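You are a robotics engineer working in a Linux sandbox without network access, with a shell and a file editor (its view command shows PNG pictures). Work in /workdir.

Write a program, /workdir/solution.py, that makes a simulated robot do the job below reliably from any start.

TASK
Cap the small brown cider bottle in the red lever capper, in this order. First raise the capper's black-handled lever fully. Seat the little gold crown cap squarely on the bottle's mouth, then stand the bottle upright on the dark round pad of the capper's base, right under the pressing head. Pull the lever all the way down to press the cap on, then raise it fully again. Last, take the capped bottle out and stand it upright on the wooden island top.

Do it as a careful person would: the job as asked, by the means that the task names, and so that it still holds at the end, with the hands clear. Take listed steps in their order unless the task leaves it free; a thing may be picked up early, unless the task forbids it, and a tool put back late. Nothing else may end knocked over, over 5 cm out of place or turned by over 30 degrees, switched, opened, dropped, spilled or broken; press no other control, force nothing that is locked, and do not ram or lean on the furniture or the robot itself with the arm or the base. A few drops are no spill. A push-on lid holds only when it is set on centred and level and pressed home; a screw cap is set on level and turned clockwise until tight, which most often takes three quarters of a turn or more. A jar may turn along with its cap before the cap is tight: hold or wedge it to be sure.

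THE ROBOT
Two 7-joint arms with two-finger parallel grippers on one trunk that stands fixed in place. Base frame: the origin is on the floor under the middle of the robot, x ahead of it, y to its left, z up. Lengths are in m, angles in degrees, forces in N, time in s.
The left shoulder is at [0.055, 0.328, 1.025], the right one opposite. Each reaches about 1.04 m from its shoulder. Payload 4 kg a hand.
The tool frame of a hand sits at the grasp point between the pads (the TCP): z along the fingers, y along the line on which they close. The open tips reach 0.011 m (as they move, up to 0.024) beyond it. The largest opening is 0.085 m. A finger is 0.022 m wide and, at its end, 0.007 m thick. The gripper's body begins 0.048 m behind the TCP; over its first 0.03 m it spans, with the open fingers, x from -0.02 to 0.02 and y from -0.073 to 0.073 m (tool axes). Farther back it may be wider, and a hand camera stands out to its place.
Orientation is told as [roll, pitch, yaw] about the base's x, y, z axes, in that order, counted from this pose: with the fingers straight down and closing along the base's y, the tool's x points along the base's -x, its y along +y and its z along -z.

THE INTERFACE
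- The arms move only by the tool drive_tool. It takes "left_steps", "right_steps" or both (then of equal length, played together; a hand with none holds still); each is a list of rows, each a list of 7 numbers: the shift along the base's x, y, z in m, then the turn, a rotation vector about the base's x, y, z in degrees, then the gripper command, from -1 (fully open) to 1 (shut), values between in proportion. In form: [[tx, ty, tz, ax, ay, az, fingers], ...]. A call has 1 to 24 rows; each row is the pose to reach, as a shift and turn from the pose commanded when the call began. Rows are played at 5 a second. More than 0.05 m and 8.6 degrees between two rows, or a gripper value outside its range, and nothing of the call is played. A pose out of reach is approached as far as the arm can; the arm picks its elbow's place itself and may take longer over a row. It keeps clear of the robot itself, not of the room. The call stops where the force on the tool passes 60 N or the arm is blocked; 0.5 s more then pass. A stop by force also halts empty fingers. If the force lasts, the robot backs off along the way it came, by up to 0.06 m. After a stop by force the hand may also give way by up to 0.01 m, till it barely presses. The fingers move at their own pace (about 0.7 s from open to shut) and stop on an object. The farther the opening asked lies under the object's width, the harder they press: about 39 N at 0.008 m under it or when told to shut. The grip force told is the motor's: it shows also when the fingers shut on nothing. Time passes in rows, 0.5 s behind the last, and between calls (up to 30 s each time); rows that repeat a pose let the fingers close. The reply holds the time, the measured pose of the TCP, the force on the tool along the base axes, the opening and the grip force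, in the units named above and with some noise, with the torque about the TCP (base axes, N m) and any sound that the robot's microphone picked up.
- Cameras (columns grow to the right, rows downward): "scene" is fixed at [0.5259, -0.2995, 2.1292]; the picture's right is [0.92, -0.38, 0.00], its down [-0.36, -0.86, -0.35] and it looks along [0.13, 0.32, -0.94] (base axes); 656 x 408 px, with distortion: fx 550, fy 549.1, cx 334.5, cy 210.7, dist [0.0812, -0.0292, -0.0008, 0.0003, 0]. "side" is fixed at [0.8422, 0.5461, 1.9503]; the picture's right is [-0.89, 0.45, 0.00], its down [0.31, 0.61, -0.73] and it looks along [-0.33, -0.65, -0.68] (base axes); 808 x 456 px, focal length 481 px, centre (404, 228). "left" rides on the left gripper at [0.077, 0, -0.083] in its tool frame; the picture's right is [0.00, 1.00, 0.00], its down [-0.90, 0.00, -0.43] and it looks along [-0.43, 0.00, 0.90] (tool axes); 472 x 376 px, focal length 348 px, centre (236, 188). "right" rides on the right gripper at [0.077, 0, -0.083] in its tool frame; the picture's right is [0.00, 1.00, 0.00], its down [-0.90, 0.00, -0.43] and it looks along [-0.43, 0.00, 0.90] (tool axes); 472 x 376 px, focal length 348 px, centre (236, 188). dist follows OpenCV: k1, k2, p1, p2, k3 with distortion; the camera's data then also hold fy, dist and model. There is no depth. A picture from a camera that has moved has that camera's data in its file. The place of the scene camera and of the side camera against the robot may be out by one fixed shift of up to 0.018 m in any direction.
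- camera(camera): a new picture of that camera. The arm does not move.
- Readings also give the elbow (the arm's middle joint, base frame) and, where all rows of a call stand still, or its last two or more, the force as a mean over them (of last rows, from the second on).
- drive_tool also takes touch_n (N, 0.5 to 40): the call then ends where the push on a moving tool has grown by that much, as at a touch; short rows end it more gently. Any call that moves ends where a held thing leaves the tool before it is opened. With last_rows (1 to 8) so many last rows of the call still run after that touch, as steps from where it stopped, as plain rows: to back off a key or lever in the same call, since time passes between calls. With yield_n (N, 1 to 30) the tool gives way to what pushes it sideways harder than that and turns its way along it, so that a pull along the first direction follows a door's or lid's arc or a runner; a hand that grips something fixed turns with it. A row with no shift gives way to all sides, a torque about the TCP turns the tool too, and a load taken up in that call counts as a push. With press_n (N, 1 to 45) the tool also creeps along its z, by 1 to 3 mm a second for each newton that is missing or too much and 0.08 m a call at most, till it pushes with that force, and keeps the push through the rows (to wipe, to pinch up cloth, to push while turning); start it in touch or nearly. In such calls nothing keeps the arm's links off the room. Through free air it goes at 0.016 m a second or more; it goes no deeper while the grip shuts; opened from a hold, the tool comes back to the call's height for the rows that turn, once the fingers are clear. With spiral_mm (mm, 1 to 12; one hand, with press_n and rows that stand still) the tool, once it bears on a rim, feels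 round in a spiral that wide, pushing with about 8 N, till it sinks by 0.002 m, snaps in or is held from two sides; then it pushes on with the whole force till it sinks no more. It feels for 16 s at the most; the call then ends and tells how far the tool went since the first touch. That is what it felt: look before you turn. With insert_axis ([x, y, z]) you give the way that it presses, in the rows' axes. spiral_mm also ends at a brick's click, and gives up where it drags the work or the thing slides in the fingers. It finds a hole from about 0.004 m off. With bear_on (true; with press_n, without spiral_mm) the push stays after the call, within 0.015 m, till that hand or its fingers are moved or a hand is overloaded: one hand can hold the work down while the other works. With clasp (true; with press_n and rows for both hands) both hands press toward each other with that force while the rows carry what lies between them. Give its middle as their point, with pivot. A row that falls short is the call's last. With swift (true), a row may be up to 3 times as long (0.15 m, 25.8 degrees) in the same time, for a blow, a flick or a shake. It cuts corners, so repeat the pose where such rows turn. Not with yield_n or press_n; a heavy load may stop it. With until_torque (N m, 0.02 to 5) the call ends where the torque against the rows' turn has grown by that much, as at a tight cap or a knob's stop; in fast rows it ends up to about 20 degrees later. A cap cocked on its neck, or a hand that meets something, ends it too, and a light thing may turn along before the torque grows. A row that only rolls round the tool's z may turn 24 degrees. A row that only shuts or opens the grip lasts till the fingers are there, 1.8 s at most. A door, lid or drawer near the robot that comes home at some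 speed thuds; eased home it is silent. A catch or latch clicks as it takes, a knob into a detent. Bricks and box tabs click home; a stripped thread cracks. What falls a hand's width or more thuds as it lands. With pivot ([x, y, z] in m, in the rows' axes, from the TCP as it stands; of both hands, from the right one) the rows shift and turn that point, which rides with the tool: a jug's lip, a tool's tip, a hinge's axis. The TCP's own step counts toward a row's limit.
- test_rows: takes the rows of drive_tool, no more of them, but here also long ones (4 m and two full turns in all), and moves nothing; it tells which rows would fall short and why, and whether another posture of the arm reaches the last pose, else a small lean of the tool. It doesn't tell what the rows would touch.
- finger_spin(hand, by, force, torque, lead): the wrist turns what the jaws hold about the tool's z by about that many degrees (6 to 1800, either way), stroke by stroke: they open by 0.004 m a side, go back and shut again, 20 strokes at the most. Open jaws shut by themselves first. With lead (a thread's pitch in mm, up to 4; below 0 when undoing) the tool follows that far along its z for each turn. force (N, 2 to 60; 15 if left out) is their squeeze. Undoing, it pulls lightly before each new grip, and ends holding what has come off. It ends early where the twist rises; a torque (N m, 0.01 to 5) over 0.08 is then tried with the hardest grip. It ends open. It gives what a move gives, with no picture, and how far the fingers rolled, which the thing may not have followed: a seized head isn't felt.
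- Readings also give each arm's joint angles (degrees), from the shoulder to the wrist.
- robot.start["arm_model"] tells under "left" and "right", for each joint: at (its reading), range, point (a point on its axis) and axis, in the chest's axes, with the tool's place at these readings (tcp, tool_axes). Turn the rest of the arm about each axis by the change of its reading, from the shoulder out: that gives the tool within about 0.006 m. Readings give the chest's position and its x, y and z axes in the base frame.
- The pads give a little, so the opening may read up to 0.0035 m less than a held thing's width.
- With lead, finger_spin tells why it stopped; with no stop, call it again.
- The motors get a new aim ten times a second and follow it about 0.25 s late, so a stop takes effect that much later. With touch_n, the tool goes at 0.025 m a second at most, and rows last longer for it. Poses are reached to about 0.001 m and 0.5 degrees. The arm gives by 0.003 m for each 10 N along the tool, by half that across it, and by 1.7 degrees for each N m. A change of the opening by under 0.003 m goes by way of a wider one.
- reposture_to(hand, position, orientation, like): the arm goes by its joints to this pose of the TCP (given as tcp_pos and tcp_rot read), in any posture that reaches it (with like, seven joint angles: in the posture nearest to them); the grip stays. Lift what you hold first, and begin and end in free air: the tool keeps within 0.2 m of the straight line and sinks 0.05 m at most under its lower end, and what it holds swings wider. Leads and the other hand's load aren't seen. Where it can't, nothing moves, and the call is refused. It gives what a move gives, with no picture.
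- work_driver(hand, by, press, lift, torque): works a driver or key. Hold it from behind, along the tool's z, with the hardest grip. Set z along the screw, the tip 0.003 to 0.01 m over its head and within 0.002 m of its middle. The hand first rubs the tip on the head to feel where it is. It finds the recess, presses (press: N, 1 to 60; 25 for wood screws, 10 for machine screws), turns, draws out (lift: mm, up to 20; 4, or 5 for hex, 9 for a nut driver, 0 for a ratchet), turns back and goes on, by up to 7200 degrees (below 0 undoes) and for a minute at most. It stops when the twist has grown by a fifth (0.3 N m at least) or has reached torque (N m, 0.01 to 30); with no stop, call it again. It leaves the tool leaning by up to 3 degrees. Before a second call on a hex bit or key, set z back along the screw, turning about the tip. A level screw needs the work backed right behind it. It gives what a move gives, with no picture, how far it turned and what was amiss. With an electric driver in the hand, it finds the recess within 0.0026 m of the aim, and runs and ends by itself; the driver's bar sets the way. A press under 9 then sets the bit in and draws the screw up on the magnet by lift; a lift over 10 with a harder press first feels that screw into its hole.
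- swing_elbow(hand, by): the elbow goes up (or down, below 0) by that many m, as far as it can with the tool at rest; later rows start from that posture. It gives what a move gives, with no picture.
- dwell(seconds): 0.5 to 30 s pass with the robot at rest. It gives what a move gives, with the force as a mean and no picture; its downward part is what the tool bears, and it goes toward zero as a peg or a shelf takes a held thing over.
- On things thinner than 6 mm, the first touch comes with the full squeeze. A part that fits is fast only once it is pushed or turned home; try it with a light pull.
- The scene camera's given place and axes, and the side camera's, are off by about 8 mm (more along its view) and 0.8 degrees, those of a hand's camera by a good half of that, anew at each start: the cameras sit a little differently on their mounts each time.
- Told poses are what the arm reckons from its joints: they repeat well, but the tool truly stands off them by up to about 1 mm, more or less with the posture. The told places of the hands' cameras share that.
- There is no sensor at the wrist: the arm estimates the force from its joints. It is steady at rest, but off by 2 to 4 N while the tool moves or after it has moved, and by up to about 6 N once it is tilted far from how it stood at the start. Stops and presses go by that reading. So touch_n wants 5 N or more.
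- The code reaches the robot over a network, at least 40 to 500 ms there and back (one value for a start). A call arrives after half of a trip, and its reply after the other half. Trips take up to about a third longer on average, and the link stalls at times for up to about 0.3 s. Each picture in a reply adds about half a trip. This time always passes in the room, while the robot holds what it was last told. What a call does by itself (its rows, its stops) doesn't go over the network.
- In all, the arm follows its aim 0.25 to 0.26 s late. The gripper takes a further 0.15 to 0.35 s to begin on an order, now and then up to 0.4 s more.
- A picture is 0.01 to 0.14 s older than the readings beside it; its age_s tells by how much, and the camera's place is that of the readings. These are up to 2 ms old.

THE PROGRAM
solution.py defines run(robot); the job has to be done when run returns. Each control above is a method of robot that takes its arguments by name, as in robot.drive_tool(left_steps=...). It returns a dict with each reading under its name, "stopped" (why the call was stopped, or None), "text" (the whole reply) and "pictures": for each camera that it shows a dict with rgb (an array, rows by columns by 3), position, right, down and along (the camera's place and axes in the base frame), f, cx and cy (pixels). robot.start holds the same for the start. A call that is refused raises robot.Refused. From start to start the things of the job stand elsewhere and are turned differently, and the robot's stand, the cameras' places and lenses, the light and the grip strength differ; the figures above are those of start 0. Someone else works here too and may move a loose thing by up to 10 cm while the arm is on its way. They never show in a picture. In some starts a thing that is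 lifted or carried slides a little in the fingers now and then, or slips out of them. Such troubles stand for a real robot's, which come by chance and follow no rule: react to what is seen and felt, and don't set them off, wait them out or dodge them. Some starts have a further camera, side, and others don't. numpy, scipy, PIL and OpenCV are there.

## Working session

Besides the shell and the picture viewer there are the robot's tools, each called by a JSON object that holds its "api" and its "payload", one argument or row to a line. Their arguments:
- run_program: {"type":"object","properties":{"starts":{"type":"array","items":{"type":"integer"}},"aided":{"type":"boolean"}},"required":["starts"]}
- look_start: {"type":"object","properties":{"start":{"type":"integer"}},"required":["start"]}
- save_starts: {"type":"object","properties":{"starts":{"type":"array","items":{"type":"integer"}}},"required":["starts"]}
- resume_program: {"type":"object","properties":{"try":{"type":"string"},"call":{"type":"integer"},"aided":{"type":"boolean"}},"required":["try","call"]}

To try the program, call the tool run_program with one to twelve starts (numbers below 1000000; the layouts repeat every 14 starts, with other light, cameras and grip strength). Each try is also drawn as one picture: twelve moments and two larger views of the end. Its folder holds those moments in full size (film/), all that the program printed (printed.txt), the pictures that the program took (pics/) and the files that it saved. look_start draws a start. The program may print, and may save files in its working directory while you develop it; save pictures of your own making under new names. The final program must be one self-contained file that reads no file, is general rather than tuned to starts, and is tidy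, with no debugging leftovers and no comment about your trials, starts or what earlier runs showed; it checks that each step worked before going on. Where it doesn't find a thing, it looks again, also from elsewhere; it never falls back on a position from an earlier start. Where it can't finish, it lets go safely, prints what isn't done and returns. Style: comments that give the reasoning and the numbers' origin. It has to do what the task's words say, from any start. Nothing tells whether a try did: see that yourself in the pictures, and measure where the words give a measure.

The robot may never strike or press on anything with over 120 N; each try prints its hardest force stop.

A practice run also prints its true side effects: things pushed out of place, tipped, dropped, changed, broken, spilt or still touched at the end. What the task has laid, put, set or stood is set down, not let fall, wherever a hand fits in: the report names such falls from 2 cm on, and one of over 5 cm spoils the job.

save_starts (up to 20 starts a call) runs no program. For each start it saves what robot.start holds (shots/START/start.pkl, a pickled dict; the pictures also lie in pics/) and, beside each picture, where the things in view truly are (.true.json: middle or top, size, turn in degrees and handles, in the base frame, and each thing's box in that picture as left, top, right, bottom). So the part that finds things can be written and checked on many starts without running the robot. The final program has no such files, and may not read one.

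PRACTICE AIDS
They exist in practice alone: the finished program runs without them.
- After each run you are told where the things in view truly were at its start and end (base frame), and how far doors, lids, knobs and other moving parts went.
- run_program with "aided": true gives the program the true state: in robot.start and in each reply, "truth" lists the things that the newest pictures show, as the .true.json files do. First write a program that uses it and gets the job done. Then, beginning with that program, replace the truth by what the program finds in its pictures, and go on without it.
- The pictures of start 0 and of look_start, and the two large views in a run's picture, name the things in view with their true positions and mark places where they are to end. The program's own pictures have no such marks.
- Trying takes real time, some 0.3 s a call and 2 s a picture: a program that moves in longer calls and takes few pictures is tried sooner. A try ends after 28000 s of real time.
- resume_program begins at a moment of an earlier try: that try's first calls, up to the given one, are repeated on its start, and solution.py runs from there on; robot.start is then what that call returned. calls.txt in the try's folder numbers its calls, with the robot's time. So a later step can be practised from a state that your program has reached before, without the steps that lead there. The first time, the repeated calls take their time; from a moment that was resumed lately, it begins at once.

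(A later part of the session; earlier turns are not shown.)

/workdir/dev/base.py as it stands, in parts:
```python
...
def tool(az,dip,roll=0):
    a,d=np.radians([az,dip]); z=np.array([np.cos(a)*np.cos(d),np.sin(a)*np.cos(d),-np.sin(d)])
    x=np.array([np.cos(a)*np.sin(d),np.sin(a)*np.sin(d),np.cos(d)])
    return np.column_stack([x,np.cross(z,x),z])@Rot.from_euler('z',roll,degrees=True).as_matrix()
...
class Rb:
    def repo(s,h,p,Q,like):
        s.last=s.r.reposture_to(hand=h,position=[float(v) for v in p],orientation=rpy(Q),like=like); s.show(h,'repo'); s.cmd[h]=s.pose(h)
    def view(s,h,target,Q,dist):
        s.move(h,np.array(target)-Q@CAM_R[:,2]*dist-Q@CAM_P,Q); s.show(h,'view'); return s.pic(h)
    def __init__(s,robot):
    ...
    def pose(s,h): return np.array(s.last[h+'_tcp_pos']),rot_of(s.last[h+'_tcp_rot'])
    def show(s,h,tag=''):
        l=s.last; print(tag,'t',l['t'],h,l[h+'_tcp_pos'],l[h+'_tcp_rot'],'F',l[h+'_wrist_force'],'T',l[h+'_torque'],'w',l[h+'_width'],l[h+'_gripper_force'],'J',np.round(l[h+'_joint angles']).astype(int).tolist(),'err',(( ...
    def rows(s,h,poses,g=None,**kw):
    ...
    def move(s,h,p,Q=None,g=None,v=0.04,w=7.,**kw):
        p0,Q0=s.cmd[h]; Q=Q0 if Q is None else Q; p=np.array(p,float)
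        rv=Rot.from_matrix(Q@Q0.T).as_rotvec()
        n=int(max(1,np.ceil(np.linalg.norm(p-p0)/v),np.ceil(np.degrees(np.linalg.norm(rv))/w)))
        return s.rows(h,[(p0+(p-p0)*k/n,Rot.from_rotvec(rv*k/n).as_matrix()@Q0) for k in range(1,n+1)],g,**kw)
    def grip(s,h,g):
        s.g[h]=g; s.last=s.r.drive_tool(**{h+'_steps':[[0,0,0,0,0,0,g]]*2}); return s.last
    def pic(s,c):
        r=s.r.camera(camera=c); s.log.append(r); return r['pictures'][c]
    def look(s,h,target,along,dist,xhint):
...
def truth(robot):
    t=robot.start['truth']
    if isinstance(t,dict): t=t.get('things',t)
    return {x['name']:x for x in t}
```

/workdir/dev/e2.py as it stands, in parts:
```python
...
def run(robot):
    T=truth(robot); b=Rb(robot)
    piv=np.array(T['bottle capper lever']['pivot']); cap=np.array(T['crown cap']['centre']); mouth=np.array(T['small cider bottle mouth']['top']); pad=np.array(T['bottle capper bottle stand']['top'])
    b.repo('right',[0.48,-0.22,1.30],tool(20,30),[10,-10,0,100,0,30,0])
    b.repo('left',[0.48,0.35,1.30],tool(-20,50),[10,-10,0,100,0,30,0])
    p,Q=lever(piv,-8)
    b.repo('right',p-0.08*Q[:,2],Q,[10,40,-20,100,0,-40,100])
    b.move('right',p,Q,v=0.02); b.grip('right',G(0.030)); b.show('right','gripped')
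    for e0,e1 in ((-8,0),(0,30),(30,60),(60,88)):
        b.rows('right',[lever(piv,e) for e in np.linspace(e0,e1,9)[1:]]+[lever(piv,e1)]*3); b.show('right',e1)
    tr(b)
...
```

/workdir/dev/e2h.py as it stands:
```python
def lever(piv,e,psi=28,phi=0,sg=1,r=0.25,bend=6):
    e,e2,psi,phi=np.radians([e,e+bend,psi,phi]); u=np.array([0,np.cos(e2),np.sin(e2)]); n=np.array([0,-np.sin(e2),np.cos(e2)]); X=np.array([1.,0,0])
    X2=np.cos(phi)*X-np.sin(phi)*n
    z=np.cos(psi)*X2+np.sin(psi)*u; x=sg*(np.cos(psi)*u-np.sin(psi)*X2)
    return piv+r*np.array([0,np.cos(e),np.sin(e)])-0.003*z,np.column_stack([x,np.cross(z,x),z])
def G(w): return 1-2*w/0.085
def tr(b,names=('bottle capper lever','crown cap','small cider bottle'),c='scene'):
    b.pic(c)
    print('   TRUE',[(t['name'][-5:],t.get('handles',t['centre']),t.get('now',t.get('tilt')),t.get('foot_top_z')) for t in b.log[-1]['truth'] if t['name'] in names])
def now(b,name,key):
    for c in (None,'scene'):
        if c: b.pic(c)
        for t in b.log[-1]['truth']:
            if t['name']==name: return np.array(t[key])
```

```bash
cd /workdir && cat > dev/e4.py <<'E'
LS=([.47,.27,1.30],tool(-15,40),[17,-18,10,94,-5,54,10]); LU=([.52,.33,1.43],tool(-10,-22),[10,-18,0,128,0,-40,0])
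RS=([.46,-.27,1.30],tool(18,32),[12,-24,5,104,-7,43,10]); RU=([.50,-.27,1.44],tool(10,-22),[12,-20,5,128,6,-40,-4])
def run(robot):
    b=Rb(robot); D=[]; T=truth(robot)
    def pic(c,tag):
        p=b.pic(c); tt=b.log[-1]['truth']
        for t in tt: T[t['name']]=t
        d=dict(tag=tag,cam=c,pic=p,truth=pickle.loads(pickle.dumps(T)),seen=[t['name'] for t in tt],read={k:v for k,v in b.last.items() if k not in('pictures','truth')}); D.append(d)
        pickle.dump(D,open('data.pkl','wb'))
    def upd(): 
        for c in ('scene',): 
            for t in robot.camera(camera=c)['truth']: T[t['name']]=t
    P=lambda n,k:np.array(T[n][k])
    def st(tag): print(tag,[(n[-5:],T[n]['centre'],T[n].get('now',T[n].get('tilt'))) for n in ('bottle capper lever','crown cap','small cider bottle')],b.last['left_width'])
    for h in ('left','right'): D.append(dict(tag='start',cam=h,pic=robot.start['pictures'][h],truth=dict(T),seen=[],read={k:v for k,v in robot.start.items() if k not in('pictures','truth')}))
    b.repo('right',*RS); b.repo('left',*LS); pic('right','survey'); pic('left','survey'); st('survey')
    piv=P('bottle capper lever','pivot')
    b.repo('right',*RU); p,Q=lever(piv,-8); b.move('right',p-0.08*Q[:,2],Q); pic('right','lever_pre'); pic('left','survey2'); b.show('right','pre')
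    b.move('right',p,Q,v=0.02); b.grip('right',G(0.029))
    b.rows('right',[lever(piv,e) for e in np.linspace(-8,88,21)[1:]]+[lever(piv,e) for e in (89.5,90.5,90.5,90.5)]); b.show('right','top')
    b.grip('right',-1); p,Q=b.cmd['right']; b.move('right',p-0.10*Q[:,2]); pic('right','lever_top')
    b.move('right',*RU[:2]); b.repo('right',*RS); pic('right','survey3'); st('raised')
    Q=tool(-20,65); off=Q@np.array([-0.010,0,0.0215]); fwd=Q[:,2].copy(); fwd[2]=0; fwd/=np.linalg.norm(fwd)
    for attempt in range(3):
        cap=P('crown cap','centre')
        b.move('left',[0.5,cap[1]+0.02,1.22],Q)
        b.view('left',cap,Q,0.27); pic('left','cap_far'); cap=P('crown cap','centre'); b.g['left']=G(0.04)
        b.view('left',cap,Q,0.17); pic('left','cap_near'); cap=P('crown cap','centre')
        pc=cap-off-0.003*fwd; pc[2]=0.86-off[2]
        b.move('left',pc+[0,0,0.01]); b.move('left',pc-[0,0,0.003],v=0.004); b.show('left','table')
        pc[2]=b.pose('left')[0][2]+0.001; b.move('left',pc); pic('left','cap_at')
        b.grip('left',G(0.022)); b.show('left','gripped')
        r=b.move('left',pc+[0,0,0.03],v=0.01); pic('left','cap_held'); st('cap lifted')
        if b.last['left_width']<0.027: continue
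        mouth=P('small cider bottle mouth','top'); pm=pc+mouth-cap; pm[2]=pc[2]+0.24
        r=b.move('left',[pc[0],pc[1],pm[2]+0.04])
        if not r['stopped']: r=b.move('left',pm+[0,0,0.06]-0.035*fwd)
        pic('left','mouth_far'); st('carried')
        if b.last['left_width']<0.027 or r['stopped']: pic('right','lost'); st('lost'); continue
        mouth=P('small cider bottle mouth','top'); pm=pc+mouth-cap; pm[2]=pc[2]+0.24
        b.move('left',pm+[0,0,0.02]-0.035*fwd,v=0.02); pic('left','mouth_near')
        b.move('left',pm+[0,0,0.008],v=0.01); b.move('left',pm-[0,0,0.002],v=0.003); b.show('left','seat'); pic('left','seat')
        b.grip('left',G(0.05)); b.move('left',pm+[0,0,0.02],v=0.01); b.move('left',pm+[0,0,0.025]-0.035*fwd,v=0.02); pic('left','seated'); st('seated')
        break
    b.move('left',b.cmd['left'][0]+[-0.04,0,0.06],g=-1); b.move('left',*LS[:2]); pic('left','survey4'); b.repo('left',*LU)
    Q=tool(-55,15); b.move('left',[.52,.35,1.28],Q)
    def carry(src,dst,tag):
        pb=src+[0,0,0.095]
        b.move('left',pb-0.12*Q[:,2]+[0,0,0.12],Q); pic('left',tag+'_look'); 
        m=P('small cider bottle','centre'); src=np.r_[m[:2],src[2]]; pb=src+[0,0,0.095]
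        b.move('left',pb-0.10*Q[:,2]); pic('left',tag+'_pre'); b.show('left',tag)
        b.move('left',pb-0.004*Q[:,2],v=0.02); b.grip('left',1); pic('left',tag+'_held')
        p=b.cmd['left'][0]; up=np.array([0,0,0.895-src[2]]); b.move('left',p+up,v=0.005); 
        p2=p+dst-src
        b.move('left',np.r_[p2[:2],(p+up)[2]],v=0.015); pic('left',tag+'_over'); pic('right',tag+'_over'); st(tag+' over')
        b.move('left',p2-[0,0,0.003],v=0.003); b.show('left','down')
        b.grip('left',-1); b.move('left',p2-0.1*Q[:,2],v=0.02); pic('left',tag+'_after'); b.move('left',p2-0.12*Q[:,2]+[0,0,0.12]); pic('left',tag+'_after2'); pic('right',tag+'_after'); st(tag+' done')
    home=P('small cider bottle mouth','top'); home[2]=0.86; pad=P('bottle capper bottle stand','top')
    carry(home,pad,'in')
    b.move('left',[.52,.35,1.2])
    b.repo('right',*RU); piv=P('bottle capper lever','pivot')
    p,Q2=lever(piv,90); b.move('right',p-0.08*Q2[:,2],Q2); b.move('right',p,v=0.02); b.grip('right',G(0.029))
    b.rows('right',[lever(piv,e) for e in np.linspace(90,5,20)[1:]]); b.rows('right',[lever(piv,e) for e in np.arange(4,-7,-1)],touch_n=6); b.show('right','touch')
    b.last=robot.drive_tool(right_steps=[[0,0,0,0,0,0,G(0.029)]]*10,press_n=22,insert_axis=[0,0,-1]); b.show('right','press'); pic('left','pressing'); st('press')
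    b.cmd['right']=b.pose('right'); b.move('right',*lever(piv,2))
    b.rows('right',[lever(piv,e) for e in np.linspace(2,88,21)[1:]]+[lever(piv,e) for e in (89.5,90.5,90.5,90.5)]); b.show('right','top')
    b.grip('right',-1); p,Q2=b.cmd['right']; b.move('right',p-0.10*Q2[:,2]); pic('right','lever_top2')
    b.move('right',*RU[:2]); b.repo('right',*RS); pic('right','survey5'); st('raised')
    carry(pad,home,'out')
E
sed -i "s/; s.show(h,'view'); return s.pic(h)//; s/s.show(h,'repo'); s.cmd\[h\]=s.pose(h)/s.cmd[h]=(np.array(p,float),Q); s.show(h,'repo')/" dev/base.py
cat dev/base.py dev/e2h.py dev/e4.py > solution.py
```

```text
(no output)
```

{"api": "run_program", "payload": {
  "starts": [7,9,10],
  "aided": true
}}

```text
start 7: the program crashed; ended at 19 s after 5 calls; force stops 0; side effects: none; picture: runs/009_start7/film.png
truly, at the start (base frame, m): bottle capper lever middle [0.862, 0.017, 1.13], turned to 10.0 degrees (shut -88.0, open 10.0); crown cap middle [0.644, 0.012, 0.863], turned 21.0 degrees; small cider bottle mouth top [0.645, 0.265, 1.1], turned -114.0 degrees; small cider bottle middle [0.645, 0.265, 0.98], turned -114.0 degrees; bottle capper bottle stand top [0.862, -0.06, 0.88], turned -180.0 degrees; bottling island top [0.65, 0.05, 0.86], turned 90.0 degrees
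truly, at the end (base frame, m): bottle capper lever middle [0.862, 0.017, 1.13], turned to 10.0 degrees (shut -88.0, open 10.0); crown cap middle [0.644, 0.012, 0.863], turned 21.0 degrees; small cider bottle mouth top [0.645, 0.265, 1.1], turned -114.0 degrees; small cider bottle middle [0.645, 0.265, 0.98], turned -114.0 degrees; bottle capper bottle stand top [0.862, -0.06, 0.88], turned -180.0 degrees; bottling island top [0.65, 0.05, 0.86], turned 90.0 degrees
truly, parts that move: bottle capper lever turns from -88 (shut) to 10 (open) degrees: 10 at the start, 10 to 10 on the way, 10 at the end
repo t 9.2 right [0.4597, -0.2704, 1.2997] [-0.3, 58.2, -162.3] F [-1.8, 0.4, -0.5] T [0.15, -0.5, -0.11] w 0.0853 0.0 J [17, -24, 12, 104, -11, 43, 19] err [-0.3 -0.4 -0.3]
repo t 18.5 left [0.4699, 0.2699, 1.2999] [0.3, 50.0, 165.4] F [1.5, -0.9, 1.9] T [0.52, 0.34, -0.03] w 0.0853 0.1 J [16, -18, 9, 94, -6, 54, 11] err [-0.1 -0.1 -0.1]
survey [('lever', [0.862, 0.017, 1.13], 10.0), ('n cap', [0.644, 0.012, 0.863], 0), ('ottle', [0.645, 0.265, 0.98], 0)] 0.0853
Traceback (most recent call last):
  File "solution.py", line 85, in run
    b.repo('right',*RU); p,Q=lever(piv,-8); b.move('right',p-0.08*Q[:,2],Q); pic('right','lever_pre'); pic('left','survey2'); b.show('right','pre')
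    ~~~~~~^^^^^^^^^^^^^
  File "solution.py", line 17, in repo
    s.last=s.r.reposture_to(hand=h,position=[float(v) for v in p],orientation=rpy(Q),like=like); s.cmd[h]=(np.array(p,float),Q); s.show(h,'repo')
           ~~~~~~~~~~~~~~~~^^^^^^^^^^^^^^^^^^^^^^^^^^^^^^^^^^^^^^^^^^^^^^^^^^^^^^^^^^^^^^^^^^^^
Refused: it found no way there; nothing moved

start 9: the program crashed; ended at 20 s after 5 calls; force stops 0; side effects: none; picture: runs/009_start9/film.png
truly, at the start (base frame, m): bottle capper lever middle [0.678, -0.033, 1.13], turned to 10.0 degrees (shut -88.0, open 10.0); crown cap middle [0.552, -0.003, 0.863], turned -67.0 degrees; small cider bottle mouth top [0.595, 0.257, 1.1], turned 102.0 degrees; small cider bottle middle [0.595, 0.257, 0.98], turned 102.0 degrees; bottle capper bottle stand top [0.678, -0.11, 0.88], turned -180.0 degrees; bottling island top [0.6, 0.0, 0.86], turned 90.0 degrees; cider vat tap middle [0.812, 0.28, 1.055], turned to 0.0 degrees (shut 0.0, open 60.0)
truly, at the end (base frame, m): bottle capper lever middle [0.678, -0.033, 1.13], turned to 10.0 degrees (shut -88.0, open 10.0); crown cap middle [0.552, -0.003, 0.863], turned -67.0 degrees; small cider bottle mouth top [0.595, 0.257, 1.1], turned 102.0 degrees; small cider bottle middle [0.595, 0.257, 0.98], turned 102.0 degrees; bottle capper bottle stand top [0.678, -0.11, 0.88], turned -180.0 degrees; bottling island top [0.6, 0.0, 0.86], turned 90.0 degrees; cider vat tap middle [0.812, 0.28, 1.055], turned to 0.0 degrees (shut 0.0, open 60.0)
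truly, parts that move: bottle capper lever turns from -88 (shut) to 10 (open) degrees: 10 at the start, 10 to 10 on the way, 10 at the end; cider vat tap turns from 0 (shut) to 60 (open) degrees: 0 at the start, 0 to 0 on the way, 0 at the end
repo t 9.3 right [0.4603, -0.2698, 1.3003] [0.0, 58.1, -162.1] F [0.5, -0.6, 2.8] T [0.03, 0.43, -0.07] w 0.0851 0.1 J [17, -24, 12, 103, -11, 43, 18] err [0.3 0.2 0.3]
repo t 18.7 left [0.4701, 0.27, 1.3004] [0.2, 49.9, 165.4] F [-1.3, 0.8, -1.3] T [-0.06, 0.08, -0.19] w 0.0851 0.1 J [16, -18, 9, 94, -5, 54, 10] err [0.1 0.  0.4]
survey [('lever', [0.678, -0.033, 1.13], 10.0), ('n cap', [0.552, -0.003, 0.863], 0), ('ottle', [0.595, 0.257, 0.98], 0)] 0.0851
Traceback (most recent call last):
  File "solution.py", line 85, in run
    b.repo('right',*RU); p,Q=lever(piv,-8); b.move('right',p-0.08*Q[:,2],Q); pic('right','lever_pre'); pic('left','survey2'); b.show('right','pre')
    ~~~~~~^^^^^^^^^^^^^
  File "solution.py", line 17, in repo
    s.last=s.r.reposture_to(hand=h,position=[float(v) for v in p],orientation=rpy(Q),like=like); s.cmd[h]=(np.array(p,float),Q); s.show(h,'repo')
           ~~~~~~~~~~~~~~~~^^^^^^^^^^^^^^^^^^^^^^^^^^^^^^^^^^^^^^^^^^^^^^^^^^^^^^^^^^^^^^^^^^^^
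Refused: it found no way there; nothing moved

start 10: the program crashed; ended at 20 s after 5 calls; force stops 0; side effects: none; picture: runs/009_start10/film.png
truly, at the start (base frame, m): bottle capper lever middle [0.73, -0.145, 1.13], turned to 10.0 degrees (shut -88.0, open 10.0); crown cap middle [0.63, -0.107, 0.863], turned 84.0 degrees; small cider bottle mouth top [0.631, 0.13, 1.1], turned -45.0 degrees; small cider bottle middle [0.631, 0.13, 0.98], turned -45.0 degrees; bottle capper bottle stand top [0.73, -0.222, 0.88], turned -180.0 degrees; bottling island top [0.6, -0.05, 0.86], turned 90.0 degrees; bottle capper middle [0.73, -0.152, 1.017], turned -180.0 degrees
truly, at the end (base frame, m): bottle capper lever middle [0.73, -0.145, 1.13], turned to 10.0 degrees (shut -88.0, open 10.0); crown cap middle [0.63, -0.107, 0.863], turned 84.0 degrees; small cider bottle mouth top [0.631, 0.13, 1.1], turned -45.0 degrees; small cider bottle middle [0.631, 0.13, 0.98], turned -45.0 degrees; bottle capper bottle stand top [0.73, -0.222, 0.88], turned -180.0 degrees; bottling island top [0.6, -0.05, 0.86], turned 90.0 degrees
truly, parts that move: bottle capper lever turns from -88 (shut) to 10 (open) degrees: 10 at the start, 10 to 10 on the way, 10 at the end
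repo t 9.3 right [0.4596, -0.2696, 1.3002] [0.3, 57.9, -161.9] F [-0.9, 0.4, 1.4] T [-0.18, -0.15, -0.55] w 0.0851 0.0 J [17, -24, 12, 103, -11, 44, 19] err [-0.4  0.4  0.2]
repo t 18.7 left [0.4697, 0.2694, 1.3001] [-0.1, 49.8, 164.7] F [0.8, -2.3, 0.3] T [0.21, -0.3, 0.23] w 0.0851 0.1 J [15, -18, 9, 94, -6, 54, 11] err [-0.3 -0.6  0.1]
survey [('lever', [0.73, -0.145, 1.13], 10.0), ('n cap', [0.63, -0.107, 0.863], 0), ('ottle', [0.631, 0.13, 0.98], 0)] 0.0851
Traceback (most recent call last):
  File "solution.py", line 85, in run
    b.repo('right',*RU); p,Q=lever(piv,-8); b.move('right',p-0.08*Q[:,2],Q); pic('right','lever_pre'); pic('left','survey2'); b.show('right','pre')
    ~~~~~~^^^^^^^^^^^^^
  File "solution.py", line 17, in repo
    s.last=s.r.reposture_to(hand=h,position=[float(v) for v in p],orientation=rpy(Q),like=like); s.cmd[h]=(np.array(p,float),Q); s.show(h,'repo')
           ~~~~~~~~~~~~~~~~^^^^^^^^^^^^^^^^^^^^^^^^^^^^^^^^^^^^^^^^^^^^^^^^^^^^^^^^^^^^^^^^^^^^
Refused: it found no way there; nothing moved
```

```bash
cd /workdir && cat > dev/e5.py <<'E'
LS=([.47,.27,1.30],tool(-15,40),[17,-18,10,94,-5,54,10]); LU=([.52,.33,1.43],tool(-10,-22),[10,-18,0,128,0,-40,0])
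RS=([.46,-.27,1.30],tool(18,32),[12,-24,5,104,-7,43,10]); RU=([.50,-.27,1.44],tool(10,-22),[12,-20,5,128,6,-40,-4])
def run(robot):
    b=Rb(robot)
    b.repo('right',*RS); b.repo('left',*LS)
    for h,S,U in (('right',RS,RU),('left',LS,LU)):
        for dx,dz,dip in ((0,0,-22),(0.05,0,-22),(0.05,-0.08,-15),(0.05,-0.12,-10),(0.1,-0.1,-15)):
            az=10 if h=='right' else -10
            try:
                b.repo(h,np.array(U[0])+[dx,0,dz],tool(az,dip),U[2]); print('ok',dx,dz,dip)
                b.repo(h,*S)
            except robot.Refused as e: print(h,dx,dz,dip,e)
        for k in range(2):
            b.move(h,*U[:2]); b.show(h,'rows up'); b.move(h,*S[:2]); b.show(h,'rows back')
E
cat dev/base.py dev/e2h.py dev/e5.py > solution.py
```

```text
(no output)
```

{"api": "run_program", "payload": {
  "starts": [7]
}}

```text
start 7: the program ran to its end; ended at 40 s after 20 calls; force stops 0; side effects: none; picture: runs/010_start7/film.png
truly, at the start (base frame, m): bottle capper lever middle [0.862, 0.017, 1.13], turned to 10.0 degrees (shut -88.0, open 10.0); crown cap middle [0.644, 0.012, 0.863], turned 21.0 degrees; small cider bottle mouth top [0.645, 0.265, 1.1], turned -114.0 degrees; small cider bottle middle [0.645, 0.265, 0.98], turned -114.0 degrees; bottle capper bottle stand top [0.862, -0.06, 0.88], turned -180.0 degrees; bottling island top [0.65, 0.05, 0.86], turned 90.0 degrees
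truly, at the end (base frame, m): bottle capper lever middle [0.862, 0.017, 1.13], turned to 10.0 degrees (shut -88.0, open 10.0); crown cap middle [0.644, 0.012, 0.863], turned 21.0 degrees; small cider bottle mouth top [0.645, 0.265, 1.1], turned -114.0 degrees; small cider bottle middle [0.645, 0.265, 0.98], turned -114.0 degrees; bottle capper bottle stand top [0.862, -0.06, 0.88], turned -180.0 degrees; bottling island top [0.65, 0.05, 0.86], turned 90.0 degrees
truly, parts that move: bottle capper lever turns from -88 (shut) to 10 (open) degrees: 10 at the start, 10 to 10 on the way, 10 at the end
repo t 9.2 right [0.4605, -0.2701, 1.3002] [0.2, 57.8, -162.0] F [-1.6, 0.7, -0.3] T [0.17, -0.52, -0.18] w 0.0853 0.0 J [17, -23, 12, 103, -10, 44, 18] err [ 0.5 -0.1  0.2]
repo t 18.5 left [0.4705, 0.2699, 1.3] [0.1, 50.0, 164.9] F [1.5, -0.2, 1.3] T [0.42, 0.21, -0.07] w 0.0853 0.1 J [16, -18, 10, 94, -6, 54, 11] err [ 0.5 -0.1  0. ]
right 0 0 -22 it found no way there; nothing moved
right 0.05 0 -22 it found no way there; nothing moved
right 0.05 -0.08 -15 it found no way there; nothing moved
right 0.05 -0.12 -10 it found no way there; nothing moved
right 0.1 -0.1 -15 it found no way there; nothing moved
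rows up t 21.8 right [0.4992, -0.2699, 1.4404] [179.5, 68.2, 9.6] F [-1.0, 2.6, -0.5] T [0.5, -0.2, -0.18] w 0.0853 0.1 J [31, -22, 17, 128, -4, -39, 11] err [-0.8  0.1  0.4]
rows back t 24.2 right [0.459, -0.2703, 1.3002] [0.3, 58.2, -161.7] F [-2.1, 1.1, 1.5] T [0.09, -0.18, -0.05] w 0.0853 0.0 J [23, -24, 15, 104, -6, 43, 14] err [-1.  -0.3  0.2]
rows up t 26.5 right [0.5001, -0.2702, 1.4403] [-179.8, 68.0, 10.2] F [-0.1, 0.3, 0.3] T [0.33, -0.27, 0.13] w 0.0853 0.1 J [32, -22, 18, 128, -4, -40, 11] err [ 0.1 -0.2  0.3]
rows back t 28.9 right [0.46, -0.2697, 1.3002] [-0.3, 58.0, -162.4] F [0.1, 1.8, 0.7] T [0.03, 0.0, 0.07] w 0.0853 0.2 J [22, -24, 15, 104, -6, 43, 14] err [0.  0.3 0.2]
left 0 0 -22 it found no way there; nothing moved
left 0.05 0 -22 it found no way there; nothing moved
left 0.05 -0.08 -15 it found no way there; nothing moved
left 0.05 -0.12 -10 it found no way there; nothing moved
left 0.1 -0.1 -15 it found no way there; nothing moved
rows up t 32.5 left [0.5201, 0.3302, 1.43] [179.9, 67.9, -10.2] F [2.7, -2.8, 2.9] T [0.21, 0.37, 0.19] w 0.0853 0.0 J [59, -29, 45, 128, 2, -40, 20] err [0.1 0.2 0. ]
rows back t 35.1 left [0.4696, 0.2702, 1.3002] [0.3, 50.1, 165.4] F [1.7, 0.2, 3.2] T [0.37, 0.46, -0.07] w 0.0853 0.0 J [13, -18, 8, 94, -7, 54, 12] err [-0.4  0.2  0.2]
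rows up t 37.6 left [0.5202, 0.3301, 1.4299] [-179.7, 68.2, -9.9] F [2.5, -2.8, 3.7] T [0.38, 0.41, 0.25] w 0.0853 0.1 J [60, -30, 45, 128, 0, -39, 23] err [ 0.2  0.1 -0.1]
rows back t 40.3 left [0.4697, 0.27, 1.3] [0.2, 49.7, 165.4] F [2.1, -1.3, 1.8] T [0.51, 0.51, 0.11] w 0.0853 0.0 J [9, -18, 5, 94, -9, 55, 14] err [-0.3  0.   0. ]
```

```bash
cd /workdir && python3 - <<'E'
s=open('dev/e4.py').read()
s=s.replace("b.repo('right',*RU)","b.move('right',*RU[:2])").replace("b.move('right',*RU[:2]); b.repo('right',*RS)","b.move('right',*RU[:2]); b.move('right',*RS[:2]); b.show('right','RS')").replace("b.repo('left',*LU)","b.move('left',*LU[:2])")
open('dev/e4.py','w').write(s)
E
cat dev/base.py dev/e2h.py dev/e4.py > solution.py
```

```text
(no output)
```

{"api": "run_program", "payload": {
  "starts": [7,9,10],
  "aided": true
}}

```text
start 7: the program ran to its end; ended at 175 s after 101 calls; force stops 0; side effects: none; picture: runs/011_start7/film.png
truly, at the start (base frame, m): bottle capper lever middle [0.862, 0.017, 1.13], turned to 10.0 degrees (shut -88.0, open 10.0); crown cap middle [0.644, 0.012, 0.863], turned 21.0 degrees; small cider bottle mouth top [0.645, 0.265, 1.1], turned -114.0 degrees; small cider bottle middle [0.645, 0.265, 0.98], turned -114.0 degrees; bottle capper bottle stand top [0.862, -0.06, 0.88], turned -180.0 degrees; bottling island top [0.65, 0.05, 0.86], turned 90.0 degrees
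truly, at the end (base frame, m): bottle capper lever middle [0.862, -0.138, 1.325], turned to -88.0 degrees (shut -88.0, open 10.0); crown cap middle [0.645, 0.266, 1.103], turned 21.0 degrees; small cider bottle mouth top [0.646, 0.265, 1.1], turned -113.0 degrees; small cider bottle middle [0.646, 0.265, 0.98], turned -113.0 degrees; bottle capper bottle stand top [0.862, -0.06, 0.88], turned -180.0 degrees; bottling island top [0.65, 0.05, 0.86], turned 90.0 degrees; cider vat tap middle [0.996, 0.33, 1.055], turned to 0.0 degrees (shut 0.0, open 60.0); honey extractor honey gate middle [0.82, 0.72, 1.049], turned to 0.0 degrees (shut 0.0, open 70.0); bottling island middle top drawer middle [0.706, 0.17, 0.732], slid to 0.0 (shut 0.0, open 0.19)
truly, parts that move: bottle capper lever turns from -88 (shut) to 10 (open) degrees: 10 at the start, -88 to 10 on the way, -88 at the end; cider vat tap turns from 0 (shut) to 60 (open) degrees: 0 at the start, 0 to 0 on the way, 0 at the end; bottling island middle top drawer slides from 0 (shut) to 190 (open) mm: 0 at the start, 0 to 0 on the way, 0 at the end; cider vat lid turns from 0 (shut) to 100 (open) degrees: -0 at the start, -0 to -0 on the way, -0 at the end; bottling island right top drawer slides from 0 (shut) to 190 (open) mm: -0 at the start, -0 to -0 on the way, -0 at the end; bottling island middle middle drawer slides from 0 (shut) to 190 (open) mm: 0 at the start, 0 to 0 on the way, 0 at the end; honey extractor honey gate turns from 0 (shut) to 70 (open) degrees: 0 at the start, 0 to 0 on the way, 0 at the end; bottling island left top drawer slides from 0 (shut) to 190 (open) mm: 0 at the start, 0 to 0 on the way, 0 at the end
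 30.8 J [-6, 21, -12, 72, -2, 63, 16] err [0.  0.3 2.2]
seated [('lever', [0.862, -0.138, 1.325], -88.0), ('n cap', [0.645, 0.266, 1.103], 0), ('ottle', [0.645, 0.265, 0.98], 0)] 0.0497
in t 85.5 left [0.5894, 0.3435, 0.9802] [-0.1, 74.9, 124.9] F [3.7, -1.0, 3.7] T [0.92, 0.53, -0.42] w 0.0853 0.2 J [100, -78, 99, 109, 1, 27, 87] err [-0.2 -0.6 -0.7]
in over [('lever', [0.862, -0.138, 1.325], -88.0), ('n cap', [0.862, -0.059, 1.138], 0), ('ottle', [0.862, -0.06, 1.015], 0)] 0.0616
down t 102.1 left [0.8603, -0.0568, 0.9762] [-0.1, 74.9, 124.9] F [3.5, -1.5, 3.4] T [0.82, 0.38, -0.07] w 0.0616 39.7 J [168, -79, 111, 60, -3, 12, 75] err [0.5 0.  3.2]
in done [('lever', [0.862, -0.138, 1.325], -88.0), ('n cap', [0.863, -0.059, 1.123], 0), ('ottle', [0.863, -0.06, 1.0], 0)] 0.0848
STOP stopped in row 10 (right hand): the force on the tool changed by as much as was asked; the commanded pose now lies on the row's line, as far along as the tool got
touch t 127.8 right [0.8593, 0.1029, 1.1563] [91.7, 2.4, -61.9] F [-0.7, 1.4, 3.2] T [0.34, -0.05, -0.16] w 0.0297 0.9 J [40, 51, 25, 69, 6, -30, 64] err [0. 0. 0.]
press t 130.5 right [0.8596, 0.1033, 1.1502] [93.2, 2.2, -61.7] F [2.1, 2.1, 20.2] T [0.53, -0.26, -0.12] w 0.0321 9.0 J [41, 53, 25, 69, 4, -33, 64] err [ 0.3  0.4 -6.1]
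press [('lever', [0.862, 0.02, 1.151], 2.8), ('n cap', [0.863, -0.06, 1.121], 2), ('ottle', [0.863, -0.06, 1.0], 0)] 0.0848
top t 137.2 right [0.8587, -0.1445, 1.3821] [-169.2, 61.9, 11.3] F [-1.9, 4.4, -2.9] T [0.25, -0.45, 0.01] w 0.03 1.6 J [22, 39, 4, 72, -24, -52, 17] err [ -0.7   2.5 -26.5]
RS t 146.2 right [0.4601, -0.2686, 1.2737] [-1.7, 57.9, -161.1] F [-1.3, 0.5, 1.4] T [0.03, -0.2, 0.19] w 0.0853 0.0 J [53, -31, 29, 108, 21, 41, -8] err [  0.1   1.4 -26.3]
raised [('lever', [0.862, -0.138, 1.325], -88.0), ('n cap', [0.863, -0.059, 1.123], 0), ('ottle', [0.863, -0.06, 1.0], 0)] 0.0848
out t 151.3 left [0.8073, 0.0189, 1.0015] [-0.2, 75.0, 124.7] F [2.0, -0.5, 3.2] T [0.77, 0.42, -0.14] w 0.0848 0.1 J [154, -74, 107, 78, -2, 8, 74] err [-0.3 -0.2  0.6]
out over [('lever', [0.862, -0.138, 1.325], -88.0), ('n cap', [0.645, 0.266, 1.138], 0), ('ottle', [0.645, 0.265, 1.015], 0)] 0.0616
down t 168.2 left [0.6432, 0.2682, 0.9559] [-0.2, 74.9, 124.8] F [5.1, -0.8, 7.1] T [0.99, 0.67, -0.39] w 0.0616 39.1 J [113, -81, 100, 108, 5, 16, 83] err [0.4 0.  2.9]
out done [('lever', [0.862, -0.138, 1.325], -88.0), ('n cap', [0.645, 0.266, 1.103], 0), ('ottle', [0.646, 0.265, 0.98], 0)] 0.0848

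start 9: the program ran to its end; ended at 187 s after 101 calls; force stops 0; side effects: none; picture: runs/011_start9/film.png
truly, at the start (base frame, m): bottle capper lever middle [0.678, -0.033, 1.13], turned to 10.0 degrees (shut -88.0, open 10.0); crown cap middle [0.552, -0.003, 0.863], turned -67.0 degrees; small cider bottle mouth top [0.595, 0.257, 1.1], turned 102.0 degrees; small cider bottle middle [0.595, 0.257, 0.98], turned 102.0 degrees; bottle capper bottle stand top [0.678, -0.11, 0.88], turned -180.0 degrees; bottling island top [0.6, 0.0, 0.86], turned 90.0 degrees; cider vat tap middle [0.812, 0.28, 1.055], turned to 0.0 degrees (shut 0.0, open 60.0)
truly, at the end (base frame, m): bottle capper lever middle [0.678, -0.188, 1.325], turned to -88.0 degrees (shut -88.0, open 10.0); crown cap middle [0.596, 0.258, 1.103], turned -59.0 degrees; small cider bottle mouth top [0.595, 0.257, 1.1], turned 110.0 degrees; small cider bottle middle [0.595, 0.257, 0.98], turned 110.0 degrees; bottle capper bottle stand top [0.678, -0.11, 0.88], turned -180.0 degrees; bottling island top [0.6, 0.0, 0.86], turned 90.0 degrees; cider vat tap middle [0.812, 0.28, 1.055], turned to 0.0 degrees (shut 0.0, open 60.0); tasting glass middle [0.795, 0.28, 0.903], turned 90.0 degrees; honey extractor honey gate middle [0.77, 0.67, 1.049], turned to 0.0 degrees (shut 0.0, open 70.0); cider vat middle [0.932, 0.28, 1.112], turned -90.0 degrees; empty honey jar middle [0.755, 0.67, 0.904], turned -90.0 degrees
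truly, parts that move: bottle capper lever turns from -88 (shut) to 10 (open) degrees: 10 at the start, -88 to 10 on the way, -88 at the end; cider vat tap turns from 0 (shut) to 60 (open) degrees: 0 at the start, 0 to 0 on the way, 0 at the end; bottling island middle top drawer slides from 0 (shut) to 190 (open) mm: 0 at the start, 0 to 0 on the way, 0 at the end; cider vat lid turns from 0 (shut) to 100 (open) degrees: -0 at the start, -0 to -0 on the way, -0 at the end; bottling island middle middle drawer slides from 0 (shut) to 190 (open) mm: 0 at the start, 0 to 0 on the way, 0 at the end; bottling island right top drawer slides from 0 (shut) to 190 (open) mm: -0 at the start, -0 to -0 on the way, -0 at the end; honey extractor honey gate turns from 0 (shut) to 70 (open) degrees: 0 at the start, 0 to 0 on the way, 0 at the end
4, -10, 82, -4, 61, 16] err [ 0.8 -0.1  2.2]
seated [('lever', [0.678, -0.188, 1.325], -88.0), ('n cap', [0.596, 0.256, 1.103], 0), ('ottle', [0.595, 0.257, 0.98], 0)] 0.0504
in t 92.9 left [0.5403, 0.3355, 0.9804] [0.2, 75.0, 125.0] F [1.8, -0.6, -0.6] T [0.13, 0.3, -0.18] w 0.0851 0.1 J [94, -82, 94, 118, 14, 25, 74] err [ 0.7 -0.6 -0.5]
in over [('lever', [0.678, -0.188, 1.325], -88.0), ('n cap', [0.679, -0.111, 1.138], 0), ('ottle', [0.678, -0.11, 1.015], 0)] 0.0611
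down t 111.0 left [0.6764, -0.1069, 0.9762] [0.1, 74.8, 125.0] F [1.5, -0.9, 0.7] T [0.07, 0.39, 0.01] w 0.0611 24.8 J [164, -70, 111, 100, -2, -22, 67] err [ 0.6 -0.1  3.2]
in done [('lever', [0.678, -0.188, 1.325], -88.0), ('n cap', [0.678, -0.112, 1.123], 0), ('ottle', [0.678, -0.111, 1.0], 0)] 0.0851
STOP stopped in row 8 (right hand): the force on the tool changed by as much as was asked; the commanded pose now lies on the row's line, as far along as the tool got
touch t 137.2 right [0.6753, 0.0535, 1.1569] [92.4, 3.7, -61.9] F [-0.5, -1.7, 3.6] T [0.02, 0.28, 0.07] w 0.0296 1.0 J [43, 31, 12, 110, -6, -52, 84] err [0. 0. 0.]
press t 140.0 right [0.6757, 0.054, 1.1507] [93.3, 3.6, -61.8] F [-0.1, -1.6, 21.0] T [-0.06, 0.16, 0.09] w 0.0333 8.9 J [43, 32, 12, 110, -7, -55, 84] err [ 0.4  0.5 -6.2]
press [('lever', [0.678, -0.03, 1.151], 2.7), ('n cap', [0.678, -0.112, 1.121], 2), ('ottle', [0.678, -0.111, 1.0], 0)] 0.0851
top t 147.2 right [0.675, -0.1949, 1.3883] [-167.9, 61.3, 12.1] F [0.0, 1.0, 2.5] T [-0.14, 0.22, 0.17] w 0.0304 2.0 J [22, 16, 0, 110, -23, -68, 14] err [ -0.4   2.1 -20.3]
RS t 155.6 right [0.459, -0.2705, 1.2804] [-1.7, 58.0, -162.4] F [0.7, 0.6, 1.6] T [-0.02, 0.41, -0.03] w 0.0851 0.1 J [39, -27, 23, 107, 7, 40, 3] err [ -1.   -0.5 -19.6]
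raised [('lever', [0.678, -0.188, 1.325], -88.0), ('n cap', [0.678, -0.112, 1.123], 0), ('ottle', [0.678, -0.111, 1.0], 0)] 0.0851
out t 161.3 left [0.6224, -0.0322, 1.0006] [0.2, 75.0, 125.1] F [0.2, -0.6, -0.8] T [0.12, 0.27, -0.06] w 0.0851 0.1 J [152, -66, 107, 115, 1, -25, 64] err [-0.2 -0.3 -0.3]
out over [('lever', [0.678, -0.188, 1.325], -88.0), ('n cap', [0.594, 0.261, 1.132], 1), ('ottle', [0.594, 0.258, 1.009], 1)] 0.0595
down t 179.6 left [0.5939, 0.2591, 0.9608] [0.2, 74.9, 125.0] F [0.2, -1.7, 11.8] T [0.1, 0.48, 0.04] w 0.0595 21.1 J [108, -81, 98, 117, 14, 11, 74] err [ 1.1 -1.1  7.8]
out done [('lever', [0.678, -0.188, 1.325], -88.0), ('n cap', [0.596, 0.258, 1.103], 0), ('ottle', [0.595, 0.257, 0.98], 0)] 0.0851

start 10: the program ran to its end; ended at 196 s after 100 calls; force stops 0; side effects: crown cap tipped; crown cap on the floor; crown cap was dropped, not set down; picture: runs/011_start10/film.png
truly, at the start (base frame, m): bottle capper lever middle [0.73, -0.145, 1.13], turned to 10.0 degrees (shut -88.0, open 10.0); crown cap middle [0.63, -0.107, 0.863], turned 84.0 degrees; small cider bottle mouth top [0.631, 0.13, 1.1], turned -45.0 degrees; small cider bottle middle [0.631, 0.13, 0.98], turned -45.0 degrees; bottle capper bottle stand top [0.73, -0.222, 0.88], turned -180.0 degrees; bottling island top [0.6, -0.05, 0.86], turned 90.0 degrees; bottle capper middle [0.73, -0.152, 1.017], turned -180.0 degrees
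truly, at the end (base frame, m): bottle capper lever middle [0.73, -0.3, 1.325], turned to -88.0 degrees (shut -88.0, open 10.0); crown cap middle [0.591, 0.233, 0.003], turned 103.0 degrees; small cider bottle mouth top [0.636, 0.132, 1.1], turned -43.0 degrees; small cider bottle middle [0.636, 0.132, 0.98], turned -43.0 degrees; bottle capper bottle stand top [0.73, -0.222, 0.88], turned -180.0 degrees; bottling island top [0.6, -0.05, 0.86], turned 90.0 degrees; cider vat tap middle [0.864, 0.168, 1.055], turned to 0.0 degrees (shut 0.0, open 60.0); tasting glass middle [0.847, 0.168, 0.903], turned 90.0 degrees; bottling island middle top drawer middle [0.656, 0.07, 0.732], slid to 0.0 (shut 0.0, open 0.19); honey extractor honey gate middle [0.77, 0.62, 1.049], turned to 0.0 degrees (shut 0.0, open 70.0); empty honey jar middle [0.755, 0.62, 0.904], turned -90.0 degrees
truly, parts that move: bottle capper lever turns from -88 (shut) to 10 (open) degrees: 10 at the start, -88 to 10 on the way, -88 at the end; cider vat tap turns from 0 (shut) to 60 (open) degrees: 0 at the start, 0 to 0 on the way, 0 at the end; bottling island middle top drawer slides from 0 (shut) to 190 (open) mm: 0 at the start, 0 to 0 on the way, 0 at the end; cider vat lid turns from 0 (shut) to 100 (open) degrees: -0 at the start, -0 to -0 on the way, -0 at the end; bottling island right top drawer slides from 0 (shut) to 190 (open) mm: -0 at the start, -0 to -0 on the way, -0 at the end; honey extractor honey gate turns from 0 (shut) to 70 (open) degrees: 0 at the start, 0 to 0 on the way, 0 at the end; bottling island middle middle drawer slides from 0 (shut) to 190 (open) mm: 0 at the start, 0 to 0 on the way, 0 at the end
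] err [ -1.3   1.5 -61. ]
left hand out of reach, approached as far as the arm can row 24 (row 24: joint 1 at its end (1 is at the shoulder); short by 0.004 m and 0.0 degrees)
left hand out of reach, approached as far as the arm can row 1 (row 1: joint 1 at its end (1 is at the shoulder); short by 0.015 m and 0.0 degrees)
in over [('lever', [0.73, -0.3, 1.325], -88.0), ('n cap', [0.591, 0.233, 0.003], 180), ('ottle', [0.725, -0.206, 1.014], 0)] 0.0608
down t 115.2 left [0.722, -0.2001, 0.9154] [0.7, 75.4, 125.6] F [2.0, -3.1, 4.9] T [0.29, -0.17, 0.1] w 0.0608 35.1 J [175, -93, 93, 82, -25, -24, 114] err [ -5.8  18.7 -57.6]
in done [('lever', [0.73, -0.3, 1.325], -88.0), ('n cap', [0.591, 0.233, 0.003], 180), ('ottle', [0.725, -0.205, 1.0], 0)] 0.0851
STOP stopped in row 11 (right hand): the force on the tool changed by as much as was asked; the commanded pose now lies on the row's line, as far along as the tool got
touch t 143.4 right [0.7274, -0.0588, 1.145] [90.8, 1.4, -62.0] F [-1.5, -0.9, 3.9] T [-0.21, 0.15, -0.3] w 0.0291 1.5 J [37, 33, 27, 111, 17, -56, 64] err [0. 0. 0.]
press t 146.2 right [0.7281, -0.0588, 1.1431] [92.5, 1.1, -62.0] F [0.2, -0.3, 22.5] T [-0.15, 0.19, -0.38] w 0.0316 10.1 J [36, 34, 27, 111, 16, -59, 65] err [ 0.7  0.  -1.9]
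press [('lever', [0.73, -0.143, 1.146], 4.6), ('n cap', [0.591, 0.233, 0.003], 180), ('ottle', [0.725, -0.205, 1.0], 0)] 0.0851
top t 153.7 right [0.7262, -0.307, 1.3894] [-168.9, 61.3, 11.7] F [-1.7, 3.9, 2.9] T [-0.17, 0.23, -0.21] w 0.0297 1.6 J [12, 19, 11, 106, -4, -63, -6] err [ -1.2   2.  -19.2]
RS t 162.4 right [0.4588, -0.2699, 1.2809] [-1.4, 58.2, -161.1] F [-0.1, -0.2, 1.0] T [0.05, -0.19, 0.01] w 0.0848 0.1 J [51, -30, 28, 107, 19, 42, -7] err [ -1.2   0.1 -19.1]
raised [('lever', [0.73, -0.3, 1.325], -88.0), ('n cap', [0.591, 0.233, 0.003], 180), ('ottle', [0.725, -0.205, 1.0], 0)] 0.0851
out t 168.8 left [0.6631, -0.107, 0.9398] [1.0, 75.5, 125.9] F [0.9, -1.6, 1.7] T [0.19, -0.45, -0.03] w 0.0851 0.0 J [162, -92, 91, 103, -25, -32, 113] err [ -6.5  18.9 -61.1]
out over [('lever', [0.73, -0.3, 1.325], -88.0), ('n cap', [0.591, 0.233, 0.003], 180), ('ottle', [0.636, 0.132, 1.0], 0)] 0.0599
down t 186.9 left [0.6234, 0.152, 0.9091] [-1.3, 77.1, 123.4] F [1.3, -2.1, 29.0] T [-0.28, -0.56, 0.34] w 0.0599 35.6 J [124, -91, 101, 117, -22, -7, 117] err [ -5.4  18.8 -43.9]
out done [('lever', [0.73, -0.3, 1.325], -88.0), ('n cap', [0.591, 0.233, 0.003], 180), ('ottle', [0.636, 0.132, 0.98], 0)] 0.0851
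```

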